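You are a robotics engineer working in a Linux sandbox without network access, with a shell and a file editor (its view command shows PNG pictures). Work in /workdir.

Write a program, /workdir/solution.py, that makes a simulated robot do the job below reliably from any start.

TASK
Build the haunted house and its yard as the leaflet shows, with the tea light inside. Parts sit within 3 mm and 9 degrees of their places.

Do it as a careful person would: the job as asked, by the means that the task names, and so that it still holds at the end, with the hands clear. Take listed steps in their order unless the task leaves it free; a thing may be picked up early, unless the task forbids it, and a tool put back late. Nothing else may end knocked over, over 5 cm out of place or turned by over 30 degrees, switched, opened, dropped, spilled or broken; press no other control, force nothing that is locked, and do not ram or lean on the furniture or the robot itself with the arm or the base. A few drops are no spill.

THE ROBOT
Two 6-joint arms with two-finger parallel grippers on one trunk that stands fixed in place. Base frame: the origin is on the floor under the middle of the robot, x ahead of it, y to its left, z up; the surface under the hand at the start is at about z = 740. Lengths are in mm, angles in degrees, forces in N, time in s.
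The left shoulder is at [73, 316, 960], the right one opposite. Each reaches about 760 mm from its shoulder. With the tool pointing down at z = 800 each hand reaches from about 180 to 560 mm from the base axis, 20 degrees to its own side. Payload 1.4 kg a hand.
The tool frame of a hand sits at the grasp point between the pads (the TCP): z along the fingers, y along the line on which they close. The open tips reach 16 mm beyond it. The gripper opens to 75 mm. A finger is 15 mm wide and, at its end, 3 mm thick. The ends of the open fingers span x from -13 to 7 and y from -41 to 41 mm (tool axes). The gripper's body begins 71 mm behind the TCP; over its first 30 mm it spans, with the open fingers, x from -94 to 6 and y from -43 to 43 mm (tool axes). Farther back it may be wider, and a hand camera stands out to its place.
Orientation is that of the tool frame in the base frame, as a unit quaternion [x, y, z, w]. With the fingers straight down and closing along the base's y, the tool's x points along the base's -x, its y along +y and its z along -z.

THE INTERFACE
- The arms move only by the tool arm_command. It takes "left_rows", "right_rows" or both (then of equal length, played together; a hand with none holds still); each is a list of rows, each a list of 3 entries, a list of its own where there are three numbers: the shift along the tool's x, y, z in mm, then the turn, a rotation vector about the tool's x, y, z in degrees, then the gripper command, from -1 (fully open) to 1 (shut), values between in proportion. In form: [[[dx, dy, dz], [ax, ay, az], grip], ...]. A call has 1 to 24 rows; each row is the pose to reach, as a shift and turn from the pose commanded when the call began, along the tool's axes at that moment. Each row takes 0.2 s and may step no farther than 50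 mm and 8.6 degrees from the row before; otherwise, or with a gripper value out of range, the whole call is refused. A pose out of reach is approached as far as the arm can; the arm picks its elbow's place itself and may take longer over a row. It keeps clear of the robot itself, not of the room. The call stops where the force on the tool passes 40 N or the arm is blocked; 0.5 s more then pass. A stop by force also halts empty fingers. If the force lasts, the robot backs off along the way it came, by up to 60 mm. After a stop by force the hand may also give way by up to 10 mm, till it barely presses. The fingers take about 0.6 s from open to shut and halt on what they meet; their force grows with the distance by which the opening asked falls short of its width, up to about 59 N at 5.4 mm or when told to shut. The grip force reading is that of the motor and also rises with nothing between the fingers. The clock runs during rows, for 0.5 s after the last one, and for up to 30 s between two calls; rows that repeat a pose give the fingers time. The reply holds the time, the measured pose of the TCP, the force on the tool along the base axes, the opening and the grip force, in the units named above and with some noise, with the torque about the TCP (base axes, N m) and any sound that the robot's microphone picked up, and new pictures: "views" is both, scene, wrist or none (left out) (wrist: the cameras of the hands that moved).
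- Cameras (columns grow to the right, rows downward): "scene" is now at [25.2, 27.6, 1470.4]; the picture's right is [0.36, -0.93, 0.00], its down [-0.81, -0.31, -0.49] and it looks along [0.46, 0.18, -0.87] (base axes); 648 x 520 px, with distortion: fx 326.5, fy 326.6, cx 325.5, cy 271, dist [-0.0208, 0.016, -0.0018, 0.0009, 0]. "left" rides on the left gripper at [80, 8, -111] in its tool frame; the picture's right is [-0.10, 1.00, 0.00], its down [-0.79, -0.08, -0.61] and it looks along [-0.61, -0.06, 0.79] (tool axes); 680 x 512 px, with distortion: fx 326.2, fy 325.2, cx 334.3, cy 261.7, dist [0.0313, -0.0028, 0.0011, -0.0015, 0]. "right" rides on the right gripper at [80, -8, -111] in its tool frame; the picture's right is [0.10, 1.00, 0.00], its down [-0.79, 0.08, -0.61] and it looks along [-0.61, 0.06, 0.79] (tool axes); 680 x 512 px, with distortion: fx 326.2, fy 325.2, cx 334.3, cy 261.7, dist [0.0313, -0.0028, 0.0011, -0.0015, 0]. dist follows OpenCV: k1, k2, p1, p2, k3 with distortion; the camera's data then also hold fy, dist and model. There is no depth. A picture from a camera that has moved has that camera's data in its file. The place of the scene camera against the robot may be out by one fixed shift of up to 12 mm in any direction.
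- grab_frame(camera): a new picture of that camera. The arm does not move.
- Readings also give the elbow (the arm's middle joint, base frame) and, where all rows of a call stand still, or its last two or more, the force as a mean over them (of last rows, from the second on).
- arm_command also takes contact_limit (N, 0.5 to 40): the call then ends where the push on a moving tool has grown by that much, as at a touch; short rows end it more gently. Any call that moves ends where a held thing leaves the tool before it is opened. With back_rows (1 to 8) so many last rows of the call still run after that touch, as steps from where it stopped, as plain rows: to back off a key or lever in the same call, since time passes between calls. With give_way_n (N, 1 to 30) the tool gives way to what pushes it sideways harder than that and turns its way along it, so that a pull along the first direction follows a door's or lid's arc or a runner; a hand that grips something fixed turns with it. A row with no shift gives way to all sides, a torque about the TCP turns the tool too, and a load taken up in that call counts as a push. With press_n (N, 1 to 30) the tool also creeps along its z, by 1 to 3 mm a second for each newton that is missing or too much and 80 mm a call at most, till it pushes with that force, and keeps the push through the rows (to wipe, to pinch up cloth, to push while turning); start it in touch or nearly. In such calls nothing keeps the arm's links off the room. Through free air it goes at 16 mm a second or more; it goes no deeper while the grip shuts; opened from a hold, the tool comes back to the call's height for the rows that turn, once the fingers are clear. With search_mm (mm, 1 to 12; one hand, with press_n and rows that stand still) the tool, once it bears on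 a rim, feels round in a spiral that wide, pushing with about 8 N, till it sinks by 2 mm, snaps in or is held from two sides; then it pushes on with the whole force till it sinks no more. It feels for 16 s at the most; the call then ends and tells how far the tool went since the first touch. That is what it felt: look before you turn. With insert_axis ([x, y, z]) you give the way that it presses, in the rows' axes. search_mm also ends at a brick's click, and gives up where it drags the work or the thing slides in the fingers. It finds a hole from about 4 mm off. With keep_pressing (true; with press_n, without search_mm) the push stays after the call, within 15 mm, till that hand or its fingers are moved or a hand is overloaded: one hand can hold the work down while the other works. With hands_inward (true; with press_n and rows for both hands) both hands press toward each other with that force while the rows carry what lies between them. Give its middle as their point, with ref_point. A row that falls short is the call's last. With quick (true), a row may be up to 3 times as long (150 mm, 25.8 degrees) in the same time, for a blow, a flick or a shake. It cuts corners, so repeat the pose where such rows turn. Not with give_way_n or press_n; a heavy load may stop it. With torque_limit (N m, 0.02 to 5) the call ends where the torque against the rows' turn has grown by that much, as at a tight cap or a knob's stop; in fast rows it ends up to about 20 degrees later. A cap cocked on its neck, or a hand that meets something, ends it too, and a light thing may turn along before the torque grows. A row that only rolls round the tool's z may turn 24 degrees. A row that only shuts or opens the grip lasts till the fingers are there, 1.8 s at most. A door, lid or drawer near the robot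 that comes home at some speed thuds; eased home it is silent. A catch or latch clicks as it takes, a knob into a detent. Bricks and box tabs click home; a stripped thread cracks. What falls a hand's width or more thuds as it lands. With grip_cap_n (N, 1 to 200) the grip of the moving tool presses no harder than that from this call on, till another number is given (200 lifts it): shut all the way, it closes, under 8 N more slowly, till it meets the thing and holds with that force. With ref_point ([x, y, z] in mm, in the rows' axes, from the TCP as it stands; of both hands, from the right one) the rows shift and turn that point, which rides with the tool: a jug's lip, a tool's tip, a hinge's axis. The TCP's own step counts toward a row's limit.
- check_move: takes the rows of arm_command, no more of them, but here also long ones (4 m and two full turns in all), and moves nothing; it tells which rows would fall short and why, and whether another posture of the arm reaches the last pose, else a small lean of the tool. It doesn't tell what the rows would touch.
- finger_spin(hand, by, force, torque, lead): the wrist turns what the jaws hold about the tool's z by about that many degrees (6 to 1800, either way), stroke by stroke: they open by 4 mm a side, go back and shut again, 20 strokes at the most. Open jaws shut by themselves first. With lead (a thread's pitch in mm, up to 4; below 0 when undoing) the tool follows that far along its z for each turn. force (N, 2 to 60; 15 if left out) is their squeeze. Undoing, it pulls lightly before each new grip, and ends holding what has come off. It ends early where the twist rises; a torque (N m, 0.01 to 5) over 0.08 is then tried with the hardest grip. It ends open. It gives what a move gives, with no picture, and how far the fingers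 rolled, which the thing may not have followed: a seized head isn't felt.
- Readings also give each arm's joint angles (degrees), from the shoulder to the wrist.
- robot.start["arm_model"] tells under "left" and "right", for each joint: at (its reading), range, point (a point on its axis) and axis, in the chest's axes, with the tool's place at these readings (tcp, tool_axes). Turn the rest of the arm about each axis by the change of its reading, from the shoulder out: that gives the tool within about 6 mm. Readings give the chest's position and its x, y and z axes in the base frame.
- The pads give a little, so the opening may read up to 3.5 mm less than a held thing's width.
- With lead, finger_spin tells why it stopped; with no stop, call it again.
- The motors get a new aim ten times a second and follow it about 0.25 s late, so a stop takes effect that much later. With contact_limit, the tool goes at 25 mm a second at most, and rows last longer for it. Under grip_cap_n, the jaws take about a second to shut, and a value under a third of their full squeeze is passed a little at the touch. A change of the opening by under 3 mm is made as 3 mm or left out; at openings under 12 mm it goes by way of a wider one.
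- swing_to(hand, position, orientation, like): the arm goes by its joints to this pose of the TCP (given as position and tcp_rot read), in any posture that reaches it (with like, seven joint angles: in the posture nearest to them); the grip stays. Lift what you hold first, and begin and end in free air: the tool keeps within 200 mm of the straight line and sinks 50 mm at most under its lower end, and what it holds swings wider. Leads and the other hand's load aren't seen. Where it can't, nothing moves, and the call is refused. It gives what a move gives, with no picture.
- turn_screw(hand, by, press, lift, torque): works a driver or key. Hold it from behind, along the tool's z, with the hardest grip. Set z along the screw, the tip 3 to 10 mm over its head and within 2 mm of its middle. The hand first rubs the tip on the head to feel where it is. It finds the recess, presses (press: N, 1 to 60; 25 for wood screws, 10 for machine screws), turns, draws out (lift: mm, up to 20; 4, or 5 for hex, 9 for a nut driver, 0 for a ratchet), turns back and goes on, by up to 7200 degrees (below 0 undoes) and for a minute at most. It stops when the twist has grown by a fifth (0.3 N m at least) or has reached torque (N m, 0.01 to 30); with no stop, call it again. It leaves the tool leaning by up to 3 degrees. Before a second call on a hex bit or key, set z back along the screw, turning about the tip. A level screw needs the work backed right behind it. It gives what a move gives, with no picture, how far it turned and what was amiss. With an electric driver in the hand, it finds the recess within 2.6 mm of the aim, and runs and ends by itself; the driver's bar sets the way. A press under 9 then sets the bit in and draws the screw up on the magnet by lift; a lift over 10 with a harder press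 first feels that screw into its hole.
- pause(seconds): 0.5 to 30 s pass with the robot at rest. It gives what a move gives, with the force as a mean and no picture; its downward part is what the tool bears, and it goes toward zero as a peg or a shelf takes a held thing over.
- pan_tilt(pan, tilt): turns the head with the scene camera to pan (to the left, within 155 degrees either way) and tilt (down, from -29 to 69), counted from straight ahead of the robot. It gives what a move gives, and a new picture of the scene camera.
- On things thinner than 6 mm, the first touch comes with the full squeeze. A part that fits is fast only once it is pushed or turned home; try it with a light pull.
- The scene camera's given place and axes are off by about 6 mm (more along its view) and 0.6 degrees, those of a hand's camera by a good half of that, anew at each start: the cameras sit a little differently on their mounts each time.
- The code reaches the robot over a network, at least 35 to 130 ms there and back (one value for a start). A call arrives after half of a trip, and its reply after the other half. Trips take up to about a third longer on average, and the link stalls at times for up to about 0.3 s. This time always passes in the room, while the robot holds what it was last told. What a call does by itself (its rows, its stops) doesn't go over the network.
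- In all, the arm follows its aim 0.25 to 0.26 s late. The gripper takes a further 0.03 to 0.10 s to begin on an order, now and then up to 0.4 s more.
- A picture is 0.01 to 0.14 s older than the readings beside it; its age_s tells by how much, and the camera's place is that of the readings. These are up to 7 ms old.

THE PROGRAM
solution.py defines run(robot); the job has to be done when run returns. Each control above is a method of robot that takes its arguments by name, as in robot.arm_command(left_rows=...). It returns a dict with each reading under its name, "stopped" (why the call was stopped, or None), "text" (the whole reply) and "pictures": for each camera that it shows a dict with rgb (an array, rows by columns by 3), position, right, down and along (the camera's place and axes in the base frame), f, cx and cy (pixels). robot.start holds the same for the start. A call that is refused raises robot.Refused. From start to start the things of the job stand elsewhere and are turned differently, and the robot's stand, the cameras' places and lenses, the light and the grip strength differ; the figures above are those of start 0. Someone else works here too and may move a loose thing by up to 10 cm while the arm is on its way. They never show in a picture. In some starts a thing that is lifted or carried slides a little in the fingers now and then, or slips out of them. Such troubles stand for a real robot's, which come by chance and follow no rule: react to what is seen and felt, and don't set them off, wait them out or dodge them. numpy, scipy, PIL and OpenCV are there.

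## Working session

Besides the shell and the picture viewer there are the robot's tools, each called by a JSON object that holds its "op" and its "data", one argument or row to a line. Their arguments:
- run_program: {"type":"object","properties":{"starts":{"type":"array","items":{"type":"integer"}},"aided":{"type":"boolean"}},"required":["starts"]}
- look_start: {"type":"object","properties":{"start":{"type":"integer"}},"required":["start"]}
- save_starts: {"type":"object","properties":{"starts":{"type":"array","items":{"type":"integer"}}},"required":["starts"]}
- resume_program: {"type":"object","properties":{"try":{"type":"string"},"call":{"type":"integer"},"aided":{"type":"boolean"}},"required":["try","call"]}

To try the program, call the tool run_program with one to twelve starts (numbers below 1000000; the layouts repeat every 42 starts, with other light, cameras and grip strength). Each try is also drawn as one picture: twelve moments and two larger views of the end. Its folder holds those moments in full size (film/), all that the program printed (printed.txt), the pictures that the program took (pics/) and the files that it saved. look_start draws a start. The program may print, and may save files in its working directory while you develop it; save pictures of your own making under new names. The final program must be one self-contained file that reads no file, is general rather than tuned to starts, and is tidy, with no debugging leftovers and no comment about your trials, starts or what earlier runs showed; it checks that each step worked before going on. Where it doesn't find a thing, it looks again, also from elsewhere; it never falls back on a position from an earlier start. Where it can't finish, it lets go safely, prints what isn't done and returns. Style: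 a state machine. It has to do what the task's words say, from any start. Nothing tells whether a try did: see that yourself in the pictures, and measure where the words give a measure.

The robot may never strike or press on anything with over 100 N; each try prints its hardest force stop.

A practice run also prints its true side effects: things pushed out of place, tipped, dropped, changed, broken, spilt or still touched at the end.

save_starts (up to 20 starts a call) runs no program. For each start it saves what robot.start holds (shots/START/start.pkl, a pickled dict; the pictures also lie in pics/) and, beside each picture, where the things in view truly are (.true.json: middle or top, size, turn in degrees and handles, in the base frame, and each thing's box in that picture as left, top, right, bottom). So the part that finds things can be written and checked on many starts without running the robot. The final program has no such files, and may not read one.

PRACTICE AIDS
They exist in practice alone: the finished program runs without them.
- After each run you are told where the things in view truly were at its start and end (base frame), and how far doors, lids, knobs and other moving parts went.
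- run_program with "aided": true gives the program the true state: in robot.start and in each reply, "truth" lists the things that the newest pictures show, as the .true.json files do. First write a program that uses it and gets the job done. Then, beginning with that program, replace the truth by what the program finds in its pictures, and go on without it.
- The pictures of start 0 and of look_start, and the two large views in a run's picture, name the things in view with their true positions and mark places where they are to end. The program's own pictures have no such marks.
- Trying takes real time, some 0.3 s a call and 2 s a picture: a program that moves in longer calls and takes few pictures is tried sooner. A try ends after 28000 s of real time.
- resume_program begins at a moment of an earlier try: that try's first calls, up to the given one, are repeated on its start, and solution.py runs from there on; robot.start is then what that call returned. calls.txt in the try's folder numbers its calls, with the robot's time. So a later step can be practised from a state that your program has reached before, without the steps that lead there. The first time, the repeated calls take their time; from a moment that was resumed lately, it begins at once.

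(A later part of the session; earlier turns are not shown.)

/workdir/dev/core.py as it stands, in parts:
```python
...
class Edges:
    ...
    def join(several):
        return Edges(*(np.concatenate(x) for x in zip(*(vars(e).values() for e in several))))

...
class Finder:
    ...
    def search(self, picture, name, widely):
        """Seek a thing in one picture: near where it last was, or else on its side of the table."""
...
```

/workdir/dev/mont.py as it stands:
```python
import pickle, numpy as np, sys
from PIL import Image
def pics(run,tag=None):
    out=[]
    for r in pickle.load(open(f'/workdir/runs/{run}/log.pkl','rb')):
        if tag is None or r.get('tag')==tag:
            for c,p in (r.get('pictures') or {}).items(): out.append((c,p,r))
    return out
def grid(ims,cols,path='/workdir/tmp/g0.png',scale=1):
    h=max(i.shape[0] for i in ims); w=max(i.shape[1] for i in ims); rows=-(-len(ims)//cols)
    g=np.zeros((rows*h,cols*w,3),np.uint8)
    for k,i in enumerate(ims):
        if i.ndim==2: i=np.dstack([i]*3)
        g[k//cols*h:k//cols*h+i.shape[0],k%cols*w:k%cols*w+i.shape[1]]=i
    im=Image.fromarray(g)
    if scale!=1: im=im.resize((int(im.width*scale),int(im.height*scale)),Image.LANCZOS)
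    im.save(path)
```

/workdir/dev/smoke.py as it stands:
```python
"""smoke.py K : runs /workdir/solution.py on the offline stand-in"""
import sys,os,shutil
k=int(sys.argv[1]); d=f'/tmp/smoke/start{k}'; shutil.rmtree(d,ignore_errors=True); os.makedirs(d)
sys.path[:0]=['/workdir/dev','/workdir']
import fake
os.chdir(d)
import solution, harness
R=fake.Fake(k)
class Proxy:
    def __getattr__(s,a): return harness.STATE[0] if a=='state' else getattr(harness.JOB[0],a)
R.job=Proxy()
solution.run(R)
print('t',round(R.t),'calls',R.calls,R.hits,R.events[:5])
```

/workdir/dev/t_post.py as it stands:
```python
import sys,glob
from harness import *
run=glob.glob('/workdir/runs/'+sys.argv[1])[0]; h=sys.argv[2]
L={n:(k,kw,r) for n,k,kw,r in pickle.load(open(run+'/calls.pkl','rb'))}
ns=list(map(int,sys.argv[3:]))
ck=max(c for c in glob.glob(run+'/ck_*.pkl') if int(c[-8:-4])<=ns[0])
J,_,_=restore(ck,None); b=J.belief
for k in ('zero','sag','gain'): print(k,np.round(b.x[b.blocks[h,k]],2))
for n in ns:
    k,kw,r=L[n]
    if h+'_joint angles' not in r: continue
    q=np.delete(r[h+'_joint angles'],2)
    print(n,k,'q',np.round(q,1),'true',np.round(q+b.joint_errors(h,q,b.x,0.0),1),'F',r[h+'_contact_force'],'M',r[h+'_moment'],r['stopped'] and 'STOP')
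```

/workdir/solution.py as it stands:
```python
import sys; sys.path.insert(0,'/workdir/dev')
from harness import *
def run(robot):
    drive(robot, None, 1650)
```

```bash
cd /workdir/dev; (CORE=/tmp/old timeout 500 python3 plan.py $(seq 27 41) >> /tmp/plan_old.txt 2>&1 &) ; timeout 500 python3 plan.py $(seq 26 41) >> /tmp/plan_new.txt 2>&1; sleep 5; python3 - <<'E'
import re
o={int(l.split()[0]):l.rstrip() for l in open('/tmp/plan_old.txt')}; n={int(l.split()[0]):l.rstrip() for l in open('/tmp/plan_new.txt')}
f=lambda s:re.sub(r'front \d+ cpu \d+\+\d+ ','',s)
for k in sorted(n):
    a,b=f(o.get(k,'')),f(n[k])
    if a!=b: print('O',a); print('N',b)
    elif '<' in a or 'FAIL' in a: print('=',a)
print(len(o),len(n))
E
```

```text
=  0 base 504,149,-89 base(-90,20,-10;base3) <lwall slack 4.1> E:ridge ridge=6 stop:pumpk5 stop:ghost5
O  3 base 503,67,-86 lrack(-39,-15,0;rwall1) @b55,-62 aside:tlight rrack(-22,0,-7;rgrave1) stop:wgable7 <lrboard slack 2.4> stop:ftree8 stop:pumpk5
N  3 base 503,67,-86 lrack(-39,-15,0;rwall1) @b55,-62 aside:tlight rrack(-22,0,-7;rgrave1) stop:wgable7 @b55,-62 stop:lrboard8 stop:ftree8 stop:pumpk5
O  5 base 450,129,-177 lrack(-39,0,-7;rwall1) base(-60,-20,0;base2) @b0,-62 stop:lrboard11 stop:lgrave14 E:lgrave lgrave=7 <rgrave slack 2.9> stop:pumpk14 E:pumpk pumpk=8 stop:ghost6 stop:lfence6
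N  5 base 450,129,-177 lrack(-39,0,-7;rwall1) base(-60,-20,0;base2) @b0,-62 stop:lrboard11 stop:lgrave14 E:lgrave lgrave=7 stop:rgrave6 stop:pumpk14 E:pumpk pumpk=8 stop:ghost6 stop:lfence6
O 16 base 496,60,-85 @b55,-62 stop:tlight8 <wgable slack 2.4> wgable=7 @b55,-62 stop:lrboard8 stop:ftree7 <pumpk slack 2.5> pumpk=6
N 16 base 496,60,-85 @b55,-62 stop:tlight8 stop:wgable7 @b55,-62 stop:lrboard8 stop:ftree7 stop:pumpk5
O 19 base 457,163,-94 E:ridge <ridge slack 2.9> ridge=9 <ftree slack 3.7> stop:pumpk5 stop:ghost5
N 19 base 457,163,-94 E:ridge ridge=9 <ftree slack 3.7> stop:pumpk5 stop:ghost5
= 20 base 498,3,-88 stop:wgable9 stop:ftree6 <pumpk slack 3.8> stop:ghost6
O 21 base 455,167,-89 E:ridge ridge=6 <ftree slack 2.6> ftree=7 stop:pumpk5
N 21 base 455,167,-89 E:ridge ridge=6 stop:ftree8 stop:pumpk5
O 24 base 443,115,178 base(-90,0,-0;base2) @b55,-62 stop:lrboard10 stop:lgrave12 E:lgrave lgrave=6 E:rgrave <rgrave slack 3.0> rgrave=13 stop:ghost8 lfence=6 | base(60,-20,-0;ghost2) <rfence slack 4.2>
N 24 base 443,115,178 base(-90,0,-0;base2) @b55,-62 stop:lrboard10 stop:lgrave12 E:lgrave lgrave=6 stop:rgrave12 E:rgrave rgrave=7 stop:ghost7 lfence=6 | base(60,-20,-0;ghost2) <rfence slack 4.2>
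O 28 base 551,16,-96 lrack(-39,15,14;lwall1) base(-90,20,10;base3) @b55,-62 stop:lrboard8 stop:ftree5 <pumpk slack 3.6> stop:ghost6
N 28 base 551,16,-96 lrack(-39,15,14;lwall1) base(-90,20,10;base3) @b55,-62 stop:lrboard8 stop:ftree5 stop:pumpk5 stop:ghost6
O 29 base 491,109,-95 @b55,-62 stop:tlight8 stop:wgable10 <wgable slack 2.3> stop:ridge9 stop:ftree6 stop:pumpk5
N 29 base 491,109,-95 base(-90,0,0;base3) stop:pumpk5 stop:ghost6
O 34 base 471,51,-92 <wgable slack 2.3> stop:ftree5 stop:pumpk5
N 34 base 471,51,-92 stop:wgable7 stop:ftree5 stop:pumpk5
O 36 base 500,109,-89 @b55,-62 aside:rrboard base(-120,0,-0;base3) @r-75,-62 stop:lrboard8 stop:pumpk5
N 36 base 500,109,-89 @b55,-62 aside:rrboard base(-90,0,-0;base3) @r-75,-62 stop:lrboard8 stop:pumpk5 stop:ghost6
O 37 base 491,167,-87 <wgable slack 2.2> wgable=9 E:ridge ridge=9 @r-75,-45 stop:rrboard9 stop:ftree9 stop:pumpk5
N 37 base 491,167,-87 base(-120,-20,-10;base2) stop:pumpk5 stop:ghost5
O 38 base 508,-2,-89 stop:wgable10 <wgable slack 2.6> stop:ridge10 @b55,-62 stop:lrboard8 stop:ftree6 stop:pumpk9 stop:ghost5
N 38 base 508,-2,-89 base(-120,20,-10;base2) stop:ftree6 stop:pumpk5
42 42
```

```bash
cd /workdir/dev; (timeout 500 python3 smoke.py 5 2>&1 | tail -3 | cut -c1-200) & awk '/FIT tea light/,/RELEASE tea light/' /workdir/runs/049_start674/log.txt | grep -E "GLANCE|INSERT|PRINT|hop|FIT|CARRY" | cut -c1-170 | head -30; echo; awk '/FIT right gravestone/,/RELEASE right gravestone/' /workdir/runs/049_start703/log.txt | grep -E "GLANCE|INSERT|PRINT|hop|FIT|CARRY" | cut -c1-170 | head -30; wait
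```

```text
  70.4 #35 FIT tea light cpu 17
  85.5 #48   GLANCE land tea light aim [0.0 -2.0] read [0.2 -2.1 -3.9] seen [-0.6 -2.3 -3.7] state [-0.5 2.1 7.2 8.9 0.7 -0.2]
  89.0 #51   GLANCE press_home tea light aim [0.0 -2.0] read [-5.7 1.1 -17.1] seen [-4.7 0.9 -16.8] state [-4.6 -0.9 -8.8 -0.2 0.8 -0.2]
  89.0 #51   INSERT tea light left recess manner -1 FAIL 6s
 107.4 #67   GLANCE land tea light aim [0.0 -2.0] read [0.9 -0.7 -4.2] seen [-0.4 -0.7 -4.1] state [-0.3 0.5 6.8 8.8 0.1 -0.3]
 110.9 #70   GLANCE press_home tea light aim [0.0 -2.0] read [-5.5 2.5 -17.5] seen [-5.7 3.5 -16.1] state [-5.6 -3.5 -8.7 -1.9 -0.0 -0.3]
 110.9 #70   INSERT tea light left recess manner -1 FAIL 6s
 145.8 #89   GLANCE land tea light aim [0.0 -2.0] read [-0.9 -1.1 -4.3] seen [-0.6 -2.1 -3.9] state [-0.6 1.9 7.2 9.2 -0.1 0.1]
 149.4 #92   GLANCE press_home tea light aim [0.0 -2.0] read [-6.1 2.0 -17.0] seen [-4.4 2.3 -15.9] state [-4.3 -2.3 -8.3 -1.2 0.3 -0.3]
 149.4 #92   INSERT tea light left recess manner -1 FAIL 6s
 154.4 #95 PRINT fit: the tea light does not go in
 163.4 #99 CARRY tea light cpu 34
 165.8 #100 FIT tea light cpu 34
 185.6 #115   GLANCE land tea light aim [0.0 -2.0] read [-1.6 -2.2 -4.6] seen [0.2 -2.3 -4.9] state [0.2 -2.1 6.0 -8.8 -0.2 0.1]
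 189.2 #118   GLANCE press_home tea light aim [0.0 -2.0] read [-1.0 0.2 -7.4] seen [0.4 -0.2 -7.7] state [0.5 -0.2 0.6 -1.0 -0.3 0.3]
 189.2 #118   INSERT tea light left recess manner 1 OK 8s

 724.3 #462 FIT right gravestone cpu 150
 733.2 #471   GLANCE land right gravestone aim [0.0 -2.0] read [-0.1 -2.1 -1.2] seen [0.5 -2.2 -0.7] state [0.5 2.1 7.6 15.7 -0.6 -0.3]
 737.0 #474   GLANCE hook right gravestone aim [0.0 -2.0] read [-0.3 0.4 -2.3] seen [-0.4 -1.5 -1.3] state [-0.4 1.4 6.9 16.2 -0.3 0.3]
 740.7 #477   GLANCE hook right gravestone aim [0.0 -2.0] read [-0.1 1.0 -2.7] seen [-0.1 -1.5 -1.3] state [-0.1 1.4 7.0 16.1 -0.5 0.9]
 744.4 #480   GLANCE hook right gravestone aim [0.0 -2.0] read [-0.5 1.2 -2.8] seen [-0.1 -1.7 -1.2] state [-0.2 1.6 7.0 16.6 -0.3 1.4]
 744.4 #480   INSERT right gravestone right slot manner -1 FAIL 17s
 753.6 #490   GLANCE land right gravestone aim [0.0 -2.0] read [-0.9 -1.7 -1.4] seen [-0.0 -1.7 -1.0] state [-0.0 1.6 7.3 15.9 -0.3 -0.2]
 757.3 #493   GLANCE hook right gravestone aim [0.0 -2.0] read [-1.1 0.4 -2.4] seen [-0.2 -1.3 -1.2] state [-0.2 1.2 7.1 16.0 -0.4 0.2]
 761.0 #496   GLANCE hook right gravestone aim [0.0 -2.0] read [-0.8 0.8 -2.8] seen [-0.2 -1.5 -1.3] state [-0.2 1.4 7.0 16.7 -0.3 0.6]
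 764.6 #499   GLANCE hook right gravestone aim [0.0 -2.0] read [-0.7 1.5 -2.6] seen [-0.2 -1.6 -1.2] state [-0.2 1.5 7.1 16.9 0.2 1.4]
 764.6 #499   INSERT right gravestone right slot manner -1 FAIL 17s
 775.6 #509   GLANCE land right gravestone aim [0.0 -2.0] read [-0.6 -1.5 -2.3] seen [-0.1 -1.5 -1.5] state [-0.1 1.4 6.8 15.9 -0.1 -0.2]
 779.2 #512   GLANCE hook right gravestone aim [0.0 -2.0] read [-0.5 -0.4 -2.8] seen [-0.1 -1.7 -1.5] state [-0.1 1.6 6.8 16.5 0.2 -0.0]
 782.8 #515   GLANCE hook right gravestone aim [0.0 -2.0] read [-1.0 -0.2 -3.0] seen [-0.1 -1.4 -1.4] state [-0.1 1.3 6.9 16.6 0.6 0.1]
 786.5 #518   GLANCE hook right gravestone aim [0.0 -2.0] read [-0.6 0.6 -3.4] seen [-0.1 -1.4 -1.4] state [-0.1 1.3 6.8 17.1 0.4 -0.3]
 786.5 #518   INSERT right gravestone right slot manner -1 FAIL 16s
 792.7 #521 PRINT fit: the right gravestone does not go in
 792.7 #521 CARRY right gravestone cpu 166
 794.0 #522 FIT right gravestone cpu 166
 801.0 #530   GLANCE land right gravestone aim [0.0 -2.0] read [0.1 -0.4 -2.3] seen [0.2 -1.7 -1.5] state [0.2 1.7 6.7 16.3 -0.1 -0.1]
 805.0 #533   GLANCE press_home right gravestone aim [0.0 -2.0] read [-0.5 0.8 -8.8] seen [0.1 -1.1 -8.1] state [0.1 1.1 -0.4 0.8 0.0 0.3]
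 805.0 #533   INSERT right gravestone right slot manner -1 OK 9s
982 The haunted house and its yard are built.
t 982 calls 612 {'ARRANGE tea light l fine left wall': -2.0, 'ARRANGE tea light l fine base': -5.8, 'FIT tea light r fine base': -1.4, 'RELEASE tea light r fine base': -5.3, 'PICK right gravestone r f
```

```bash
cd /workdir/dev; awk '$2=="#46",$2=="#53"' /workdir/runs/049_start674/log.txt | cut -c1-190 | head -40; python3 t_post.py 049_start674 left 46 49 52 116 | cut -c1-200; python3 show.py 049_start674 47 50 51 117
```

```text
  85.5 #46     l slide<land rows 4 lag [0.6 0.3 -1.3] w 36.0 F [-5.6 0.3 0.2] state [-0.1 2.1 7.1 9.2 0.2 -0.0] edge [-0.1 -2.3 -3.9]
  85.5 #48         (r base: sh 0.98 am 379 su 1 d [-0.2 0.0 0.1 -0.0 0.0 0.1])
  85.5 #48       r base: ok sh 0.98 am 379 su 1 d [-0.2 0.0 0.1 -0.0 0.0 0.1]
  85.5 #48         (l base: sh 0.96 am 464 su 0 d [0.2 0.1 0.1 0.0 -0.0 -0.0])
  85.5 #48       l base: ok sh 0.96 am 464 su 0 d [0.2 0.1 0.1 0.0 -0.0 -0.0]
  85.5 #48         (r tea light: sh 0.70 am 27 su 1 d [-0.1 0.1 0.4 -0.3 -0.0 0.0])
  85.5 #48         (r tea light: sh 0.68 am 26 su 0 d [0.7 -1.4 -0.1 -3.9 -1.8 -0.1])
  85.5 #48       r tea light: ok sh 0.70 am 27 su 1 d [-0.1 0.1 0.4 -0.3 -0.0 0.0]
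  85.5 #48         (l tea light: sh 0.55 am 44 su 2 d [-0.4 0.1 -0.2 0.0 0.5 -0.2])
  85.5 #48       l tea light: ok sh 0.55 am 44 su 2 d [-0.4 0.1 -0.2 0.0 0.5 -0.2]
  85.5 #48   GLANCE land tea light aim [0.0 -2.0] read [0.2 -2.1 -3.9] seen [-0.6 -2.3 -3.7] state [-0.5 2.1 7.2 8.9 0.7 -0.2]
  89.0 #49     l follow<right rows 12 lag [-0.4 1.2 -1.2] w 36.0 F [-4.5 0.0 1.2] state [-5.7 -1.1 -9.0 0.5 1.6 -0.3] edge [-5.8 1.1 -17.1]
  89.0 #51         (r base: sh 0.95 am 375 su 0 d [-0.0 -0.0 0.0 -0.0 0.0 0.0])
  89.0 #51       r base: ok sh 0.95 am 375 su 0 d [-0.0 -0.0 0.0 -0.0 0.0 0.0]
  89.0 #51         (l base: sh 0.93 am 477 su 2 d [-0.5 -0.5 0.6 -0.3 0.1 0.1])
  89.0 #51       l base: ok sh 0.93 am 477 su 2 d [-0.5 -0.5 0.6 -0.3 0.1 0.1]
  89.0 #51         (r tea light: sh 0.73 am 22 su 3 d [-0.0 0.3 0.7 -0.6 -0.2 0.1])
  89.0 #51         (r tea light: sh 0.71 am 22 su 1 d [0.3 -0.4 4.4 3.7 2.0 -0.0])
  89.0 #51       r tea light: ok sh 0.73 am 22 su 3 d [-0.0 0.3 0.7 -0.6 -0.2 0.1]
  89.0 #51         (l tea light: sh 0.62 am 24 su 0 d [0.1 -0.1 -0.1 -0.2 -0.3 0.0])
  89.0 #51       l tea light: ok sh 0.62 am 24 su 0 d [0.1 -0.1 -0.1 -0.2 -0.3 0.0]
  89.0 #51   GLANCE press_home tea light aim [0.0 -2.0] read [-5.7 1.1 -17.1] seen [-4.7 0.9 -16.8] state [-4.6 -0.9 -8.8 -0.2 0.8 -0.2]
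  89.0 #51   INSERT tea light left recess manner -1 FAIL 6s
  90.5 #52     l slide<back_out rows 2 lag [0.9 0.7 -1.3] w 36.0 F [-6.8 -0.3 0.8] state [-0.7 -0.8 -10.9 0.0 0.4 -0.3] edge [-0.8 0.8 -18.9]
  92.5 #53     l slide<rise rows 7 lag [2.4 0.3 5.4] w 36.0 F [8.3 -0.2 -2.0] state [-2.2 -0.3 19.9 0.1 0.6 -0.1] edge [-2.2 0.3 11.9]
zero [ 0.4  -0.66  0.81 -0.29 -0.75  1.9 ]
sag [ 0.12  0.14 -0.12  0.16]
gain [-0.06  0.22  0.05  0.04 -0.05 -0.03]
46 arm_command q [ 10.1  51.8  71.7  53.9  66.1 -97.6] true [ 10.5  51.9  72.9  53.6  65.4 -95.8] F [-5.6, 0.3, 0.2] M [0.04, 0.0, 0.0] None
49 arm_command q [   7.3   60.5   60.2   64.7   60.  -101.2] true [  7.7  60.6  61.4  64.4  59.3 -99.4] F [-4.5, 0.0, 1.2] M [0.02, -0.01, 0.03] None
52 arm_command q [   7.1   61.    59.7   64.2   58.9 -101.5] true [  7.5  61.1  60.9  63.9  58.2 -99.7] F [-6.8, -0.3, 0.8] M [0.08, 0.03, 0.04] None
116 arm_command q [   7.4   61.8   59.8   63.    58.9 -100.9] true [  7.8  61.9  61.   62.7  58.2 -99.1] F [6.2, 0.5, 4.2] M [0.05, 0.0, -0.03] None
```

View /workdir/tmp/g0.png

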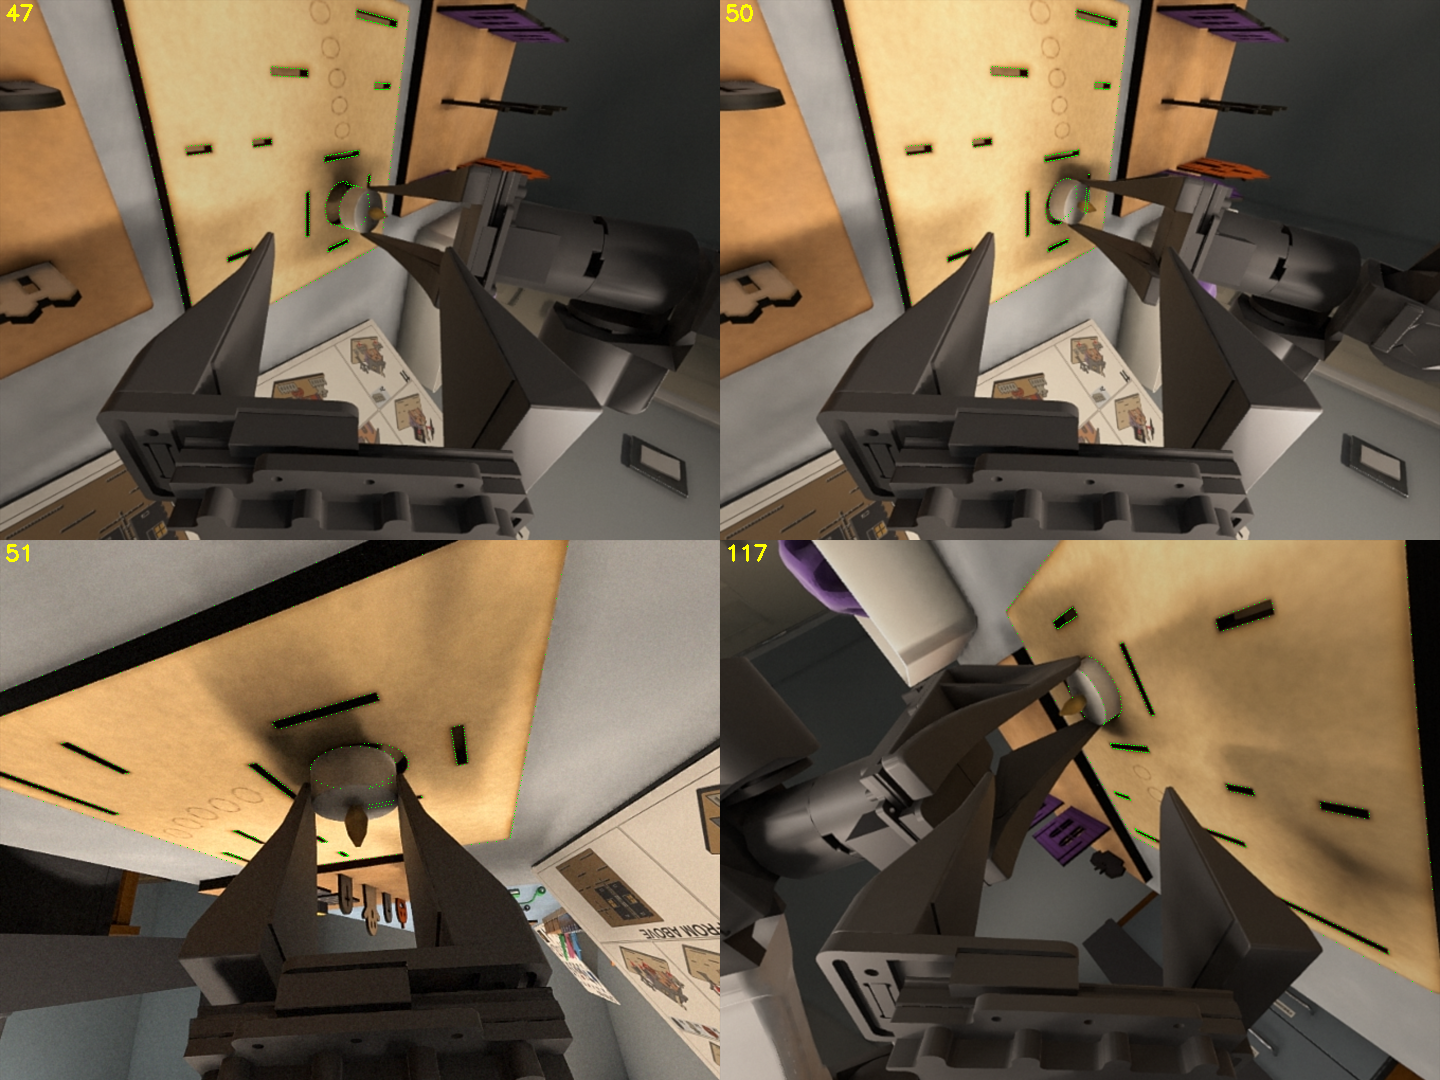

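```bash
cd /workdir/dev; awk '$2=="#26",$2=="#45"' /workdir/runs/049_start674/log.txt | grep -E "tea light|PICK|CARRY|FIT" | grep -v "  at " | cut -c1-150 | head -50; echo ...; awk '$2=="#52",$2=="#114"' /workdir/runs/049_start674/log.txt | grep -E " tea light: (ok|NO)" | awk '{s=0; for(i=NF-5;i<=NF;i++){v=$i; gsub(/[\[\]]/,"",v); if (v*v>9) s=1}; if(s) print}' | cut -c1-150
```

```text
  46.7 #26         (r tea light: sh 0.82 am 67 su 1 d [-3.3 2.2 0.7 -0.8 -0.1 -0.0])
  46.7 #26       r tea light: ok sh 0.82 am 67 su 1 d [-3.3 2.2 0.7 -0.8 -0.1 -0.0]
  46.7 #26         (r tea light: sh 0.82 am 67 su 0 d [-0.0 0.0 1.2 -0.7 -0.1 0.0])
  46.7 #26       r tea light: ok sh 0.82 am 67 su 0 d [-0.0 0.0 1.2 -0.7 -0.1 0.0]
  46.7 #26 ARRANGE tea light cpu 12
  46.7 #26 PLAN tea light cpu 15
  46.7 #26   hop tea light left grasp 49 cost 6.6 to place
  46.7 #26 PICK tea light cpu 16
  58.1 #29         (l tea light: sh 0.77 am 64 su 1 d [0.1 0.1 0.1 0.2 0.4 0.0])
  58.1 #29       l tea light: ok sh 0.77 am 64 su 1 d [0.1 0.1 0.1 0.2 0.4 0.0]
  60.2 #31         (l tea light: sh 0.55 am 48 su 4 d [0.6 -0.3 0.6 -0.1 -0.0 0.0])
  60.2 #31         (l tea light: sh 0.55 am 48 su 0 d [0.7 -0.4 0.4 0.2 0.3 0.3])
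  60.2 #31       l tea light: ok sh 0.55 am 48 su 4 d [0.6 -0.3 0.6 -0.1 -0.0 0.0]
  65.1 #34     drawn tea light True
  65.1 #34 CARRY tea light cpu 17
  70.4 #35 FIT tea light cpu 17
  74.2 #37         (r tea light: sh 0.37 am 17 su 1 d [-0.1 0.5 -0.6 0.9 0.5 -0.0])
  74.2 #37         (r tea light: sh 0.51 am 24 su 7 d [3.8 -4.8 -14.7 1.0 0.5 -0.1])
  74.2 #37       r tea light: NO sh 0.37 am 17 su 1 d [-0.1 0.5 -0.6 0.9 0.5 -0.0]
  74.2 #38         (l tea light: sh 0.46 am 24 su 1 d [0.2 -0.5 0.8 -0.4 -0.2 -0.0])
  74.2 #38       l tea light: NO sh 0.46 am 24 su 1 d [0.2 -0.5 0.8 -0.4 -0.2 -0.0]
  77.7 #40         (r tea light: sh 0.37 am 17 su 0 d [-0.0 0.3 0.0 0.6 0.3 -0.0])
  77.7 #40         (r tea light: sh 0.30 am 15 su 9 d [-2.1 3.6 -12.9 17.9 10.3 -0.0])
  77.7 #40       r tea light: NO sh 0.37 am 17 su 0 d [-0.0 0.3 0.0 0.6 0.3 -0.0]
  77.7 #41         (l tea light: sh 0.49 am 26 su 1 d [0.2 -0.7 0.7 -0.5 -0.2 -0.0])
  77.7 #41       l tea light: NO sh 0.49 am 26 su 1 d [0.2 -0.7 0.7 -0.5 -0.2 -0.0]
  82.7 #43         (r tea light: sh 0.44 am 20 su 0 d [-0.3 0.4 0.3 0.4 0.3 0.0])
  82.7 #43         (r tea light: sh 0.86 am 39 su 4 d [3.0 -5.5 -9.3 2.2 1.3 -0.0])
  82.7 #43       r tea light: ok sh 0.86 am 39 su 4 d [3.0 -5.5 -9.3 2.2 1.3 -0.0]
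  82.7 #44         (l tea light: sh 0.68 am 42 su 19 d [-3.4 6.1 -8.5 0.0 -0.1 -0.0])
  82.7 #44       l tea light: ok sh 0.68 am 42 su 19 d [-3.4 6.1 -8.5 0.0 -0.1 -0.0]
...
 170.3 #102       r tea light: NO sh 0.18 am 11 su 3 d [-0.1 -0.8 -3.3 0.6 0.4 0.0]
 181.5 #109       r tea light: ok sh 0.85 am 61 su 9 d [-0.2 0.2 18.2 -1.0 -0.5 0.0]
```

```bash
cd /workdir/dev; cat src/45_eyes.py; grep -n "tea light" -A6 src/20_models.py | head -40
```

```text
class Eyes:
    def __init__(self, robot, belief, rng):
        self.robot, self.belief, self.rng = robot, belief, rng
        self.lenses = {camera: Lens(data) for camera, data in robot.start["pictures"].items()}

    def take(self, camera):
        return Picture(camera, self.robot.grab_frame(camera=camera)["pictures"][camera])

    def match(self, picture, edges, relation, least_share, floor=None):
        """Fit edges to a picture; None if they are not in view."""
        T, H, prior = self.belief.predict(relation)
        if len(edges) < 12 or edges.in_picture(picture, T)[2].sum() < 8:
            return None
        fit = fine_fit(picture, edges, T, prior, coarse_fit(picture, edges, T, prior, self.rng))
        fit.found, fit.lesson = fit.share > least_share and fit.surprise < 60, (relation, H, prior)
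        if floor is not None:
            gained = inv(fit.covariance) - inv(prior)
            fit.covariance = inv(inv(prior) + gained @ inv(np.eye(6) + np.diag(np.square(floor)) @ gained))
        return fit

    def accept(self, fit):
        if fit:
            self.belief.learn(*fit.lesson, fit.pose, fit.covariance)
        return fit

    def fingers(self, picture):
        hand = picture.camera
        return self.accept(self.match(picture, finger_edges(self.belief.arms[hand].opening),
                                      lambda x: inv(self.belief.mount(hand, x)), 0.5))

    def thing(self, picture, name, without=None, least_share=0.5):
        """Fit a thing, with the pieces that stand in it, where it is believed to be."""
        belief, room = self.belief, Room(self.belief)
        view = belief.camera(picture)
        names = [name] + [child for child in belief.children(name) if child != without]
        edges = Edges.join([room.edges_seen(part, view, picture.camera, picture).moved(
            inv(room.poses[name]) @ room.poses[part]) for part in names])
        fit = self.match(picture, edges, lambda x: inv(belief.camera(picture, x)) @ belief.pose(name, x),
                         least_share, [0.4] * 3 + [0.15] * 3 if len(names) > 1 else None)
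        if fit and name in LOOSE:
            fit.found = all(gap(view @ fit.pose, room.poses[other])[0] > 30 for other in LOOSE if other != name)
        return fit

    def find(self, picture, name, moves=None, frame=np.eye(4), without=None):
        """Learn where a thing is. If it fits poorly, it is also sought as far round as it may have moved."""
        fit = self.thing(picture, name, without)
        if fit is not None and moves is not None and (fit.share < 0.75 or fit.surprise > 25):
            before = self.belief.P.copy()
            self.belief.loosen(name, moves, frame)
            wider = self.thing(picture, name, without)
            leap = wider and self.belief.things[name].parent in SIDE and np.greater(gap(fit.pose, wider.pose), (14, 12)).any()
            least = max(0.82, fit.share + 0.4) if leap else 0.68
            sure = wider and (name in BOARDS or wider.share > least and wider.amount > 25)
            if sure and wider.share > fit.share + (0.1 if fit.surprise < 25 else -0.03):
                return self.accept(wider)
            self.belief.P = before
        return self.accept(fit)

    def find_standing(self, picture, name):
        """Learn where a plate is in its slot, in which it may have tipped to either side."""
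        belief, fit = self.belief, self.thing(picture, name)
        if fit is not None and fit.share < 0.75:
            best, bar = (belief.x.copy(), belief.P.copy()), fit.share + 0.1
            for lean, doubt, play in ((0, 2.5, 0.4), (0, 0.8, 0.9), (2.3, 0.8, 0.9), (-2.3, 0.8, 0.9)):
                belief.restart(name, [0.7, play, 0.2, doubt, 0.3, play])
                belief.x[belief.blocks[name][3]] = lean
                other = self.thing(picture, name)
                if other and other.share > bar and other.surprise < 30:
                    fit, best, bar = other, (belief.x.copy(), belief.P.copy()), other.share
            belief.x, belief.P = best
        return self.accept(fit)

    def likely_poses(self, picture, name, area, level, yaws, count, apart):
        """The upright poses within an area that fit a picture best, judged coarsely."""
        belief = self.belief
        view, middle = belief.camera(picture), np.mean(area, 0)
        parts = [(name, np.eye(4))] + [(child, belief.local(child)) for child in belief.children(name)]
        blur = 8 if kind_of(name) in ("base", "rack") else 4
        step = 0.65 * blur * norm(view[:3, 3] - (*middle, level)) / picture.focal[0]
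        spots = np.array([shift(x, y, level) for x in np.arange(area[0][0], area[1][0], step)
                          for y in np.arange(area[0][1], area[1][1], step)])
        poses, scores = [], []
        for yaw in yaws:
            eye = inv(flat(*middle, level, yaw)) @ view
            edges = Edges.join([facing_edges(SHAPES[kind_of(part)], (inv(local) @ eye)[:3, 3]).moved(local)
                                for part, local in parts])
            poses.append(spots @ turn(2, yaw))
            scores.append(edge_scores(picture, edges, inv(view) @ poses[-1], blur, 20 * blur))
        poses, scores, best = np.concatenate(poses), np.concatenate(scores), []
        for _ in range(count):
            best.append(poses[scores.argmax()])
            scores[norm(poses[:, :2, 3] - best[-1][:2, 3]) < apart] = -9
        return best

    def choose(self, picture, name, poses, spread, least_share=0.5, trust=lambda pose: 1.0):
        """Put a thing at the one of several poses where it fits the picture best; gives that fit."""
        belief, rated = self.belief, []
        before = belief.things[name].parent, belief.local(name), spread
        for pose in poses:
            belief.put(name, None, pose, spread)
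            fit = self.thing(picture, name, least_share=least_share)
            if fit:
                rated.append((fit.share**2 * min(fit.amount, 30) * trust(belief.camera(picture) @ fit.pose), fit, pose))
        if not rated:
            belief.put(name, *before)
            return None
        _, fit, pose = max(rated, key=lambda entry: entry[0])
        belief.put(name, None, pose, np.multiply(spread, (10, 10, 1, 1, 1, 5)))
        fit.lesson = (fit.lesson[0], *belief.predict(fit.lesson[0])[1:])
        return self.accept(fit)

    def viewpoints(self, hand, target, distances, count=5000, elevations=(12, 90)):
        """Reachable tool poses from which the hand's camera has a point in its clear field."""
        rng, mount = self.rng, camera_mount(hand)
        rise = np.degrees(np.arcsin(rng.uniform(*np.sin(np.radians(elevations)), count)))
        views = (shift(*target) @ turn(2, rng.uniform(0, 360, count)) @ turn(0, 90 + rise)
                 @ twist(np.outer(-rng.uniform(*distances, count), np.eye(6)[2]))
                 @ turn(2, rng.uniform(0, 360, count)) @ turn(0, -rng.uniform(8, 20, count)))
        tools = views @ inv(mount)
        postures = self.belief.postures(hand, tools)
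        good = slack(postures) > 7
        return tools[good], views[good], postures[good]

    def best_views(self, hand, target, names, distances, elevations=(12, 90), facing=None, alone=False):
        """Free tool poses that show the named things, the most telling first."""
        room = Room(self.belief)
        tools, views, postures = self.viewpoints(hand, target, distances, elevations=elevations)
        effort = norm((postures - room.postures[hand]) * (1, 1, 1, 0.5, 0.5, 0.3)) / 100
        aslant = 0 if facing is None else 1 - abs(unit(views[:, :3, 3] - target) @ facing)
        order = np.argsort(0.5 * effort + 2 * aslant + self.rng.uniform(0, 1, len(tools)))
        free = []
        for batch in np.array_split(order[:600], 12):
            if len(free) < 24 and len(batch):
                free += list(batch[room.clearance(hand, tools[batch], alone=alone, rough=True) > 20])
        rated = []
        for i in free[:24]:
            room.suppose(hand, tools[i])
            gain = sum(self.gain(room, name, views[i], hand) for name in names)
            rated.append((gain - effort[i], i))
        return [tools[i] for _, i in sorted(rated, reverse=True)]

    def gain(self, room, name, view, camera):
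        """How much a picture would tell about where a thing is."""
        lens, T = self.lenses[camera], inv(view) @ room.poses[name]
        edges = room.edges_seen(name, view, camera, lens)
        if len(edges) < 12:
            return -5.0
        _, normals, weights = edges.in_picture(lens, T)
        J = np.einsum("ni,nia->na", normals, pixel_jacobian(lens, edges, T))
        J *= np.maximum(self.belief.spread(name), [0.3] * 3 + [0.1] * 3)
        return np.linalg.slogdet(np.eye(6) + (J.T * weights) @ J / (0.35 + weights.sum() / 300))[1] / 2
```

```bash
cd /workdir/runs; python3 - <<'E'
import glob,re
for f in sorted(glob.glob('0[34]*_start*/log.txt')):
    if f<'035': continue
    seq=[]
    for l in open(f):
        if 'GLANCE' in l: seq.append((l.split('GLANCE ')[1].split()[0],re.search(r'seen (\[.*?\])',l).group(1)))
        elif 'INSERT' in l:
            if 'FAIL' in l and seq and seq[-1][0]!='lower': print(f[:12],l.split('INSERT ')[1].strip()[:44],' '.join(f'{a[0]}{b}' for a,b in seq[-3:]))
            seq=[]
E
```

```text
035_start437 right gravestone right slot manner -1 FAIL 2 p[-0.1 -1.0 -1.2] p[-0.5 -1.1 -1.3] p[-1.1 -1.1 -1.6]
035_start437 left fence right slot manner -1 FAIL 11s l[1.4 -0.9 0.7] h[1.9 0.3 0.9] p[1.9 0.4 1.0]
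035_start438 tea light left recess manner 1 FAIL 14s p[-0.1 0.7 -3.4] p[-0.3 0.8 -3.2] p[0.0 -0.3 -3.3]
035_start438 tea light left recess manner 1 FAIL 16s p[-0.2 0.8 -3.2] p[-0.4 0.8 -3.0] p[-0.3 0.3 -3.1]
035_start438 tea light left recess manner 1 FAIL 14s p[0.3 0.6 -3.1] p[0.3 0.5 -3.1] p[0.5 -0.4 -3.1]
035_start438 tea light left recess manner -1 FAIL 15s p[-0.1 0.7 -3.6] p[-0.0 0.5 -3.7] p[0.3 0.5 -3.6]
035_start438 tea light left recess manner -1 FAIL 15s p[-0.3 0.4 -3.5] p[-0.2 0.4 -3.5] p[0.2 0.6 -3.6]
035_start438 tea light left recess manner -1 FAIL 15s p[0.2 0.7 -3.4] p[0.2 1.1 -3.3] p[0.4 0.3 -3.3]
035_start439 ridge left slot manner 1 FAIL 18s p[0.9 0.1 -0.8] p[1.1 0.0 -1.2] p[1.3 0.0 -1.7]
035_start439 ridge left slot manner 1 FAIL 18s p[1.2 -0.6 0.3] p[1.2 0.1 0.1] p[1.2 -0.3 0.2]
035_start439 ridge left slot manner 1 FAIL 18s p[0.2 0.1 -1.0] p[0.4 0.0 -1.6] p[0.8 0.1 -1.8]
035_start441 left wall left slot manner 1 FAIL 10s l[-2.5 -2.9 0.1] l[-0.6 -3.1 0.1] h[0.2 2.4 0.9]
035_start441 pumpkin left slot manner -1 FAIL 18s p[-0.4 -0.8 -1.1] p[-0.4 -0.6 -1.0] p[-0.4 -0.7 -1.0]
035_start448 pumpkin left slot manner -1 FAIL 20s p[-1.6 1.5 -1.5] p[-1.4 1.2 -1.5] p[-1.7 0.7 -1.4]
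035_start449 tea light right flat manner 0 FAIL 11s p[1.3 -0.1 4.6] p[1.2 -0.3 4.8] p[1.2 -0.2 4.8]
035_start449 tea light right flat manner 0 FAIL 11s p[1.0 -0.4 4.8] p[0.6 -0.8 4.8] p[0.1 -0.8 4.8]
035_start449 tea light right flat manner 0 FAIL 11s p[-0.3 -0.4 4.8] p[-0.5 -0.4 4.8] p[-0.8 -0.9 4.7]
035_start449 tea light right flat manner 0 FAIL 11s p[-0.5 0.6 4.8] p[-0.4 0.3 4.8] p[0.1 0.3 4.7]
035_start449 tea light right flat manner 0 FAIL 11s p[1.3 -0.8 4.6] p[1.0 -1.1 4.7] p[0.7 -1.4 4.8]
035_start449 tea light right flat manner 0 FAIL 11s p[-0.2 -0.8 4.7] p[-0.5 -1.1 4.9] p[-0.5 -1.1 5.0]
035_start449 window gable left slot manner -1 FAIL 26s p[-0.3 0.0 0.4] p[-0.2 0.1 0.4] p[-0.2 0.1 0.5]
035_start449 ridge left slot manner 1 FAIL 17s p[0.0 0.2 -2.9] p[-0.0 0.2 -3.1] p[0.0 0.4 -3.5]
035_start449 left roof board right flat manner 0 FAIL 12s p[1.6 -0.9 20.3] p[1.6 -0.4 20.0] p[1.2 -0.1 19.8]
035_start449 left roof board right flat manner 0 FAIL 12s p[-0.0 2.1 19.7] p[-0.1 2.3 19.7] p[-0.7 2.4 19.7]
035_start449 left roof board right flat manner 0 FAIL 13s p[-1.4 2.6 19.8] p[-1.1 2.8 19.8] p[-1.4 2.9 19.8]
035_start449 left roof board right flat manner 0 FAIL 12s p[-1.9 2.9 19.6] p[-1.8 3.2 19.2] p[-2.0 3.3 19.3]
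035_start449 left roof board right flat manner 0 FAIL 12s p[-2.7 3.5 19.4] p[-2.5 3.7 19.2] p[-2.5 3.8 19.2]
035_start449 left roof board right flat manner 0 FAIL 12s p[-3.0 5.0 18.9] p[-2.6 5.0 18.9] p[-2.4 5.0 18.6]
035_start449 left roof board right flat manner 0 FAIL 12s p[-0.9 0.3 4.6] p[-1.2 0.7 3.4] p[-1.2 0.1 3.4]
035_start449 left roof board right flat manner 0 FAIL 12s p[-0.6 -0.3 3.3] p[-1.0 -0.3 3.3] p[-2.1 -0.7 4.2]
035_start449 left roof board right flat manner 0 FAIL 12s p[-0.3 1.0 3.3] p[-0.8 0.9 3.3] p[-1.3 0.9 3.2]
035_start449 left roof board right flat manner 0 FAIL 12s p[-0.6 0.4 3.6] p[-1.4 -0.1 4.0] p[-1.5 0.6 3.4]
035_start449 left roof board right flat manner 0 FAIL 12s p[0.1 -0.3 4.1] p[-0.3 0.1 3.1] p[-0.5 -0.2 3.1]
035_start449 left roof board right flat manner 0 FAIL 11s p[-0.9 -1.6 4.7] p[-1.4 -1.2 4.5] p[-2.0 -1.0 4.5]
035_start449 left roof board right flat manner 0 FAIL 12s p[0.5 -3.7 4.2] p[-0.1 -3.3 4.0] p[-0.7 -3.0 4.0]
035_start449 left roof board right flat manner 0 FAIL 12s p[2.3 -3.2 4.3] p[1.1 -2.6 4.3] p[-1.1 -0.2 4.3]
035_start449 left roof board right flat manner 0 FAIL 12s p[-0.1 -1.6 4.4] p[-0.5 -1.1 3.2] p[-1.4 -1.0 3.8]
035_start449 left roof board right flat manner 0 FAIL 12s p[-0.6 -0.6 4.1] p[-1.2 -0.4 4.2] p[-1.7 -0.4 4.1]
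035_start449 left roof board right flat manner 0 FAIL 12s p[1.4 -1.2 4.3] p[0.5 -1.0 4.2] p[-0.5 0.0 4.2]
035_start449 left roof board right flat manner 0 FAIL 11s p[1.1 -0.4 4.4] p[0.5 -0.0 4.2] p[0.1 0.0 4.1]
036_start449 ridge left slot manner 1 FAIL 19s p[1.0 0.1 0.4] p[1.2 0.1 -0.2] p[1.1 -0.0 -1.5]
036_start449 ridge left slot manner 1 FAIL 20s p[0.4 -0.0 -2.9] p[0.4 -0.0 -3.2] p[0.5 -0.0 -3.5]
036_start454 pumpkin left slot manner -1 FAIL 18s p[-1.8 -0.3 -1.1] p[-1.7 -0.1 -0.9] p[-1.8 -0.4 -0.9]
036_start460 tea light right recess manner -1 FAIL 15s l[-2.6 -3.5 -6.6] l[-0.7 -1.7 -7.2] p[-3.6 4.6 -10.9]
036_start460 tea light right recess manner -1 FAIL 8s l[0.5 -1.8 -4.7] p[-4.3 5.6 -11.1]
036_start460 tea light right recess manner -1 FAIL 11s l[-0.1 -1.2 -4.6] p[-4.6 7.2 -10.7]
036_start460 tea light right recess manner 1 FAIL 7s l[-1.4 -2.5 -8.1] p[-3.7 5.5 -6.6]
036_start460 left roof board left pegs manner 1 FAIL 11s l[1.5 -1.9 -2.0] p[2.4 -1.9 -0.4]
036_start473 left roof board right pegs manner 1 FAIL 23s l[1.2 2.0 -5.8] l[0.2 -1.9 -5.7] p[0.0 -4.5 -0.3]
036_start476 pumpkin right slot manner -1 FAIL 18s p[0.3 0.3 -0.8] p[-0.1 0.4 -0.8] p[-0.0 0.3 -0.8]
036_start491 left roof board left pegs manner 1 FAIL 23s h[1.3 0.4 0.1] h[1.0 1.0 -0.0] h[0.9 1.0 -0.0]
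037_start519 left roof board left pegs manner -1 FAIL 9s l[0.4 -2.9 -1.5] p[1.0 -2.0 -0.2]
037_start519 pumpkin left slot manner -1 FAIL 7s l[-1.5 -0.3 -0.9] h[-2.7 2.0 -0.1]
037_start522 forked tree left slot manner 1 FAIL 26s l[-2.1 -0.3 4.0] l[-0.9 -1.7 3.9] l[-1.0 -2.4 3.8]
037_start522 forked tree left slot manner 1 FAIL 26s l[-1.3 -3.1 4.0] l[-1.6 -3.3 4.4] l[-1.1 -2.9 4.3]
037_start522 forked tree left slot manner 1 FAIL 25s l[-1.3 0.3 4.2] l[-0.3 -2.4 4.5] l[-0.4 -2.9 4.6]
037_start522 forked tree left slot manner 1 FAIL 26s l[-2.4 -0.7 3.9] l[-2.0 -1.8 4.0] l[-1.8 -1.6 3.9]
037_start522 forked tree left slot manner 1 FAIL 26s l[-1.1 -2.2 4.1] l[-0.8 -2.3 4.1] l[-0.8 -2.8 4.4]
037_start522 forked tree left slot manner 1 FAIL 26s l[-1.3 -1.7 3.7] l[-1.3 -2.5 4.7] l[-1.1 -2.7 4.7]
037_start535 left roof board right pegs manner 1 FAIL 21s l[3.3 -3.0 -1.3] l[0.6 -0.6 -1.6] p[0.8 -1.3 -0.9]
037_start535 left roof board right pegs manner 1 FAIL 11s l[0.2 -1.3 -1.7] p[0.7 -1.3 -0.9]
041_start549 pumpkin left slot manner -1 FAIL 19s p[1.4 -0.6 -1.0] p[1.5 -0.7 -1.2] p[1.6 -0.7 -1.1]
041_start550 ghost left slot manner -1 FAIL 18s p[-0.4 0.3 -0.1] p[0.3 -0.4 0.5] p[0.5 -0.4 0.5]
041_start550 ghost left slot manner -1 FAIL 19s p[-0.4 0.3 0.1] p[-0.2 -0.3 0.5] p[-0.0 -1.4 0.5]
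041_start550 ghost left slot manner -1 FAIL 21s p[0.1 0.6 -0.1] p[0.6 0.4 -0.3] p[1.0 -2.0 0.2]
041_start551 tea light right recess manner 1 FAIL 42s l[-5.4 3.0 34.0] l[-2.9 1.9 34.1] l[-2.2 0.4 33.8]
041_start555 right roof board right pegs manner -1 FAIL 1 l[2.9 -2.2 0.6] l[0.4 -2.3 -1.3] p[-1.8 -0.5 2.7]
041_start559 pumpkin left slot manner -1 FAIL 19s p[0.5 -0.6 -1.9] p[0.5 -0.7 -1.9] p[0.4 -0.7 -1.8]
041_start559 pumpkin left slot manner -1 FAIL 20s p[0.1 -0.3 -1.7] p[-0.0 -0.7 -2.0] p[0.7 -0.2 -1.4]
047_start630 pumpkin left slot manner -1 FAIL 10s l[-0.0 0.6 -0.8] h[-0.5 4.8 -0.2]
047_start635 right wall left slot manner -1 FAIL 18s p[-0.4 -0.3 -0.1] p[-0.2 -0.4 -0.1] p[-0.1 -0.5 -0.1]
047_start647 left roof board left pegs manner 1 FAIL 12s l[-0.5 -3.3 -1.5] h[-0.6 -0.6 -1.7] p[-0.5 -0.4 -0.1]
047_start648 pumpkin right slot manner -1 FAIL 30s p[-1.6 0.2 -1.2] p[-1.2 0.3 -1.3] p[-1.1 0.1 -1.3]
047_start648 pumpkin right slot manner -1 FAIL 17s p[-1.5 0.2 -1.5] p[-1.6 0.0 -1.4] p[-1.7 -0.1 -1.3]
049_start672 left gravestone right slot manner -1 FAIL 17 h[-0.5 -1.1 -0.6] p[-1.0 -0.9 0.4] p[-2.0 -1.6 0.4]
049_start674 tea light left recess manner -1 FAIL 6s l[-0.6 -2.3 -3.7] p[-4.7 0.9 -16.8]
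049_start674 tea light left recess manner -1 FAIL 6s l[-0.4 -0.7 -4.1] p[-5.7 3.5 -16.1]
049_start674 tea light left recess manner -1 FAIL 6s l[-0.6 -2.1 -3.9] p[-4.4 2.3 -15.9]
049_start674 ridge left slot manner 1 FAIL 17s p[1.5 0.0 0.0] p[1.8 0.0 -0.1] p[2.0 -0.0 -0.2]
049_start674 ridge left slot manner 1 FAIL 9s l[1.3 -2.4 0.6] h[1.6 0.4 0.4] p[2.0 0.1 0.0]
049_start680 ghost left slot manner -1 FAIL 19s p[-0.3 0.1 -0.4] p[0.2 -0.8 0.2] p[1.0 -1.9 0.2]
049_start690 left wall left slot manner 1 FAIL 20s p[0.9 -0.1 0.6] p[0.7 0.0 0.6] p[0.7 -0.1 0.5]
049_start690 left wall left slot manner 1 FAIL 20s p[0.8 -0.3 0.6] p[0.6 0.2 0.8] p[0.6 0.1 0.8]
049_start703 left roof board right pegs manner 1 FAIL 17s l[-0.0 -1.7 -1.5] h[-0.0 -1.5 -1.5] p[0.4 -1.1 -0.8]
049_start703 left roof board right pegs manner 1 FAIL 12s l[0.4 -1.1 -1.6] p[0.4 -1.4 -0.8]
049_start703 right gravestone right slot manner -1 FAIL 1 h[-0.4 -1.5 -1.3] h[-0.1 -1.5 -1.3] h[-0.1 -1.7 -1.2]
049_start703 right gravestone right slot manner -1 FAIL 1 h[-0.2 -1.3 -1.2] h[-0.2 -1.5 -1.3] h[-0.2 -1.6 -1.2]
049_start703 right gravestone right slot manner -1 FAIL 1 h[-0.1 -1.7 -1.5] h[-0.1 -1.4 -1.4] h[-0.1 -1.4 -1.4]
```

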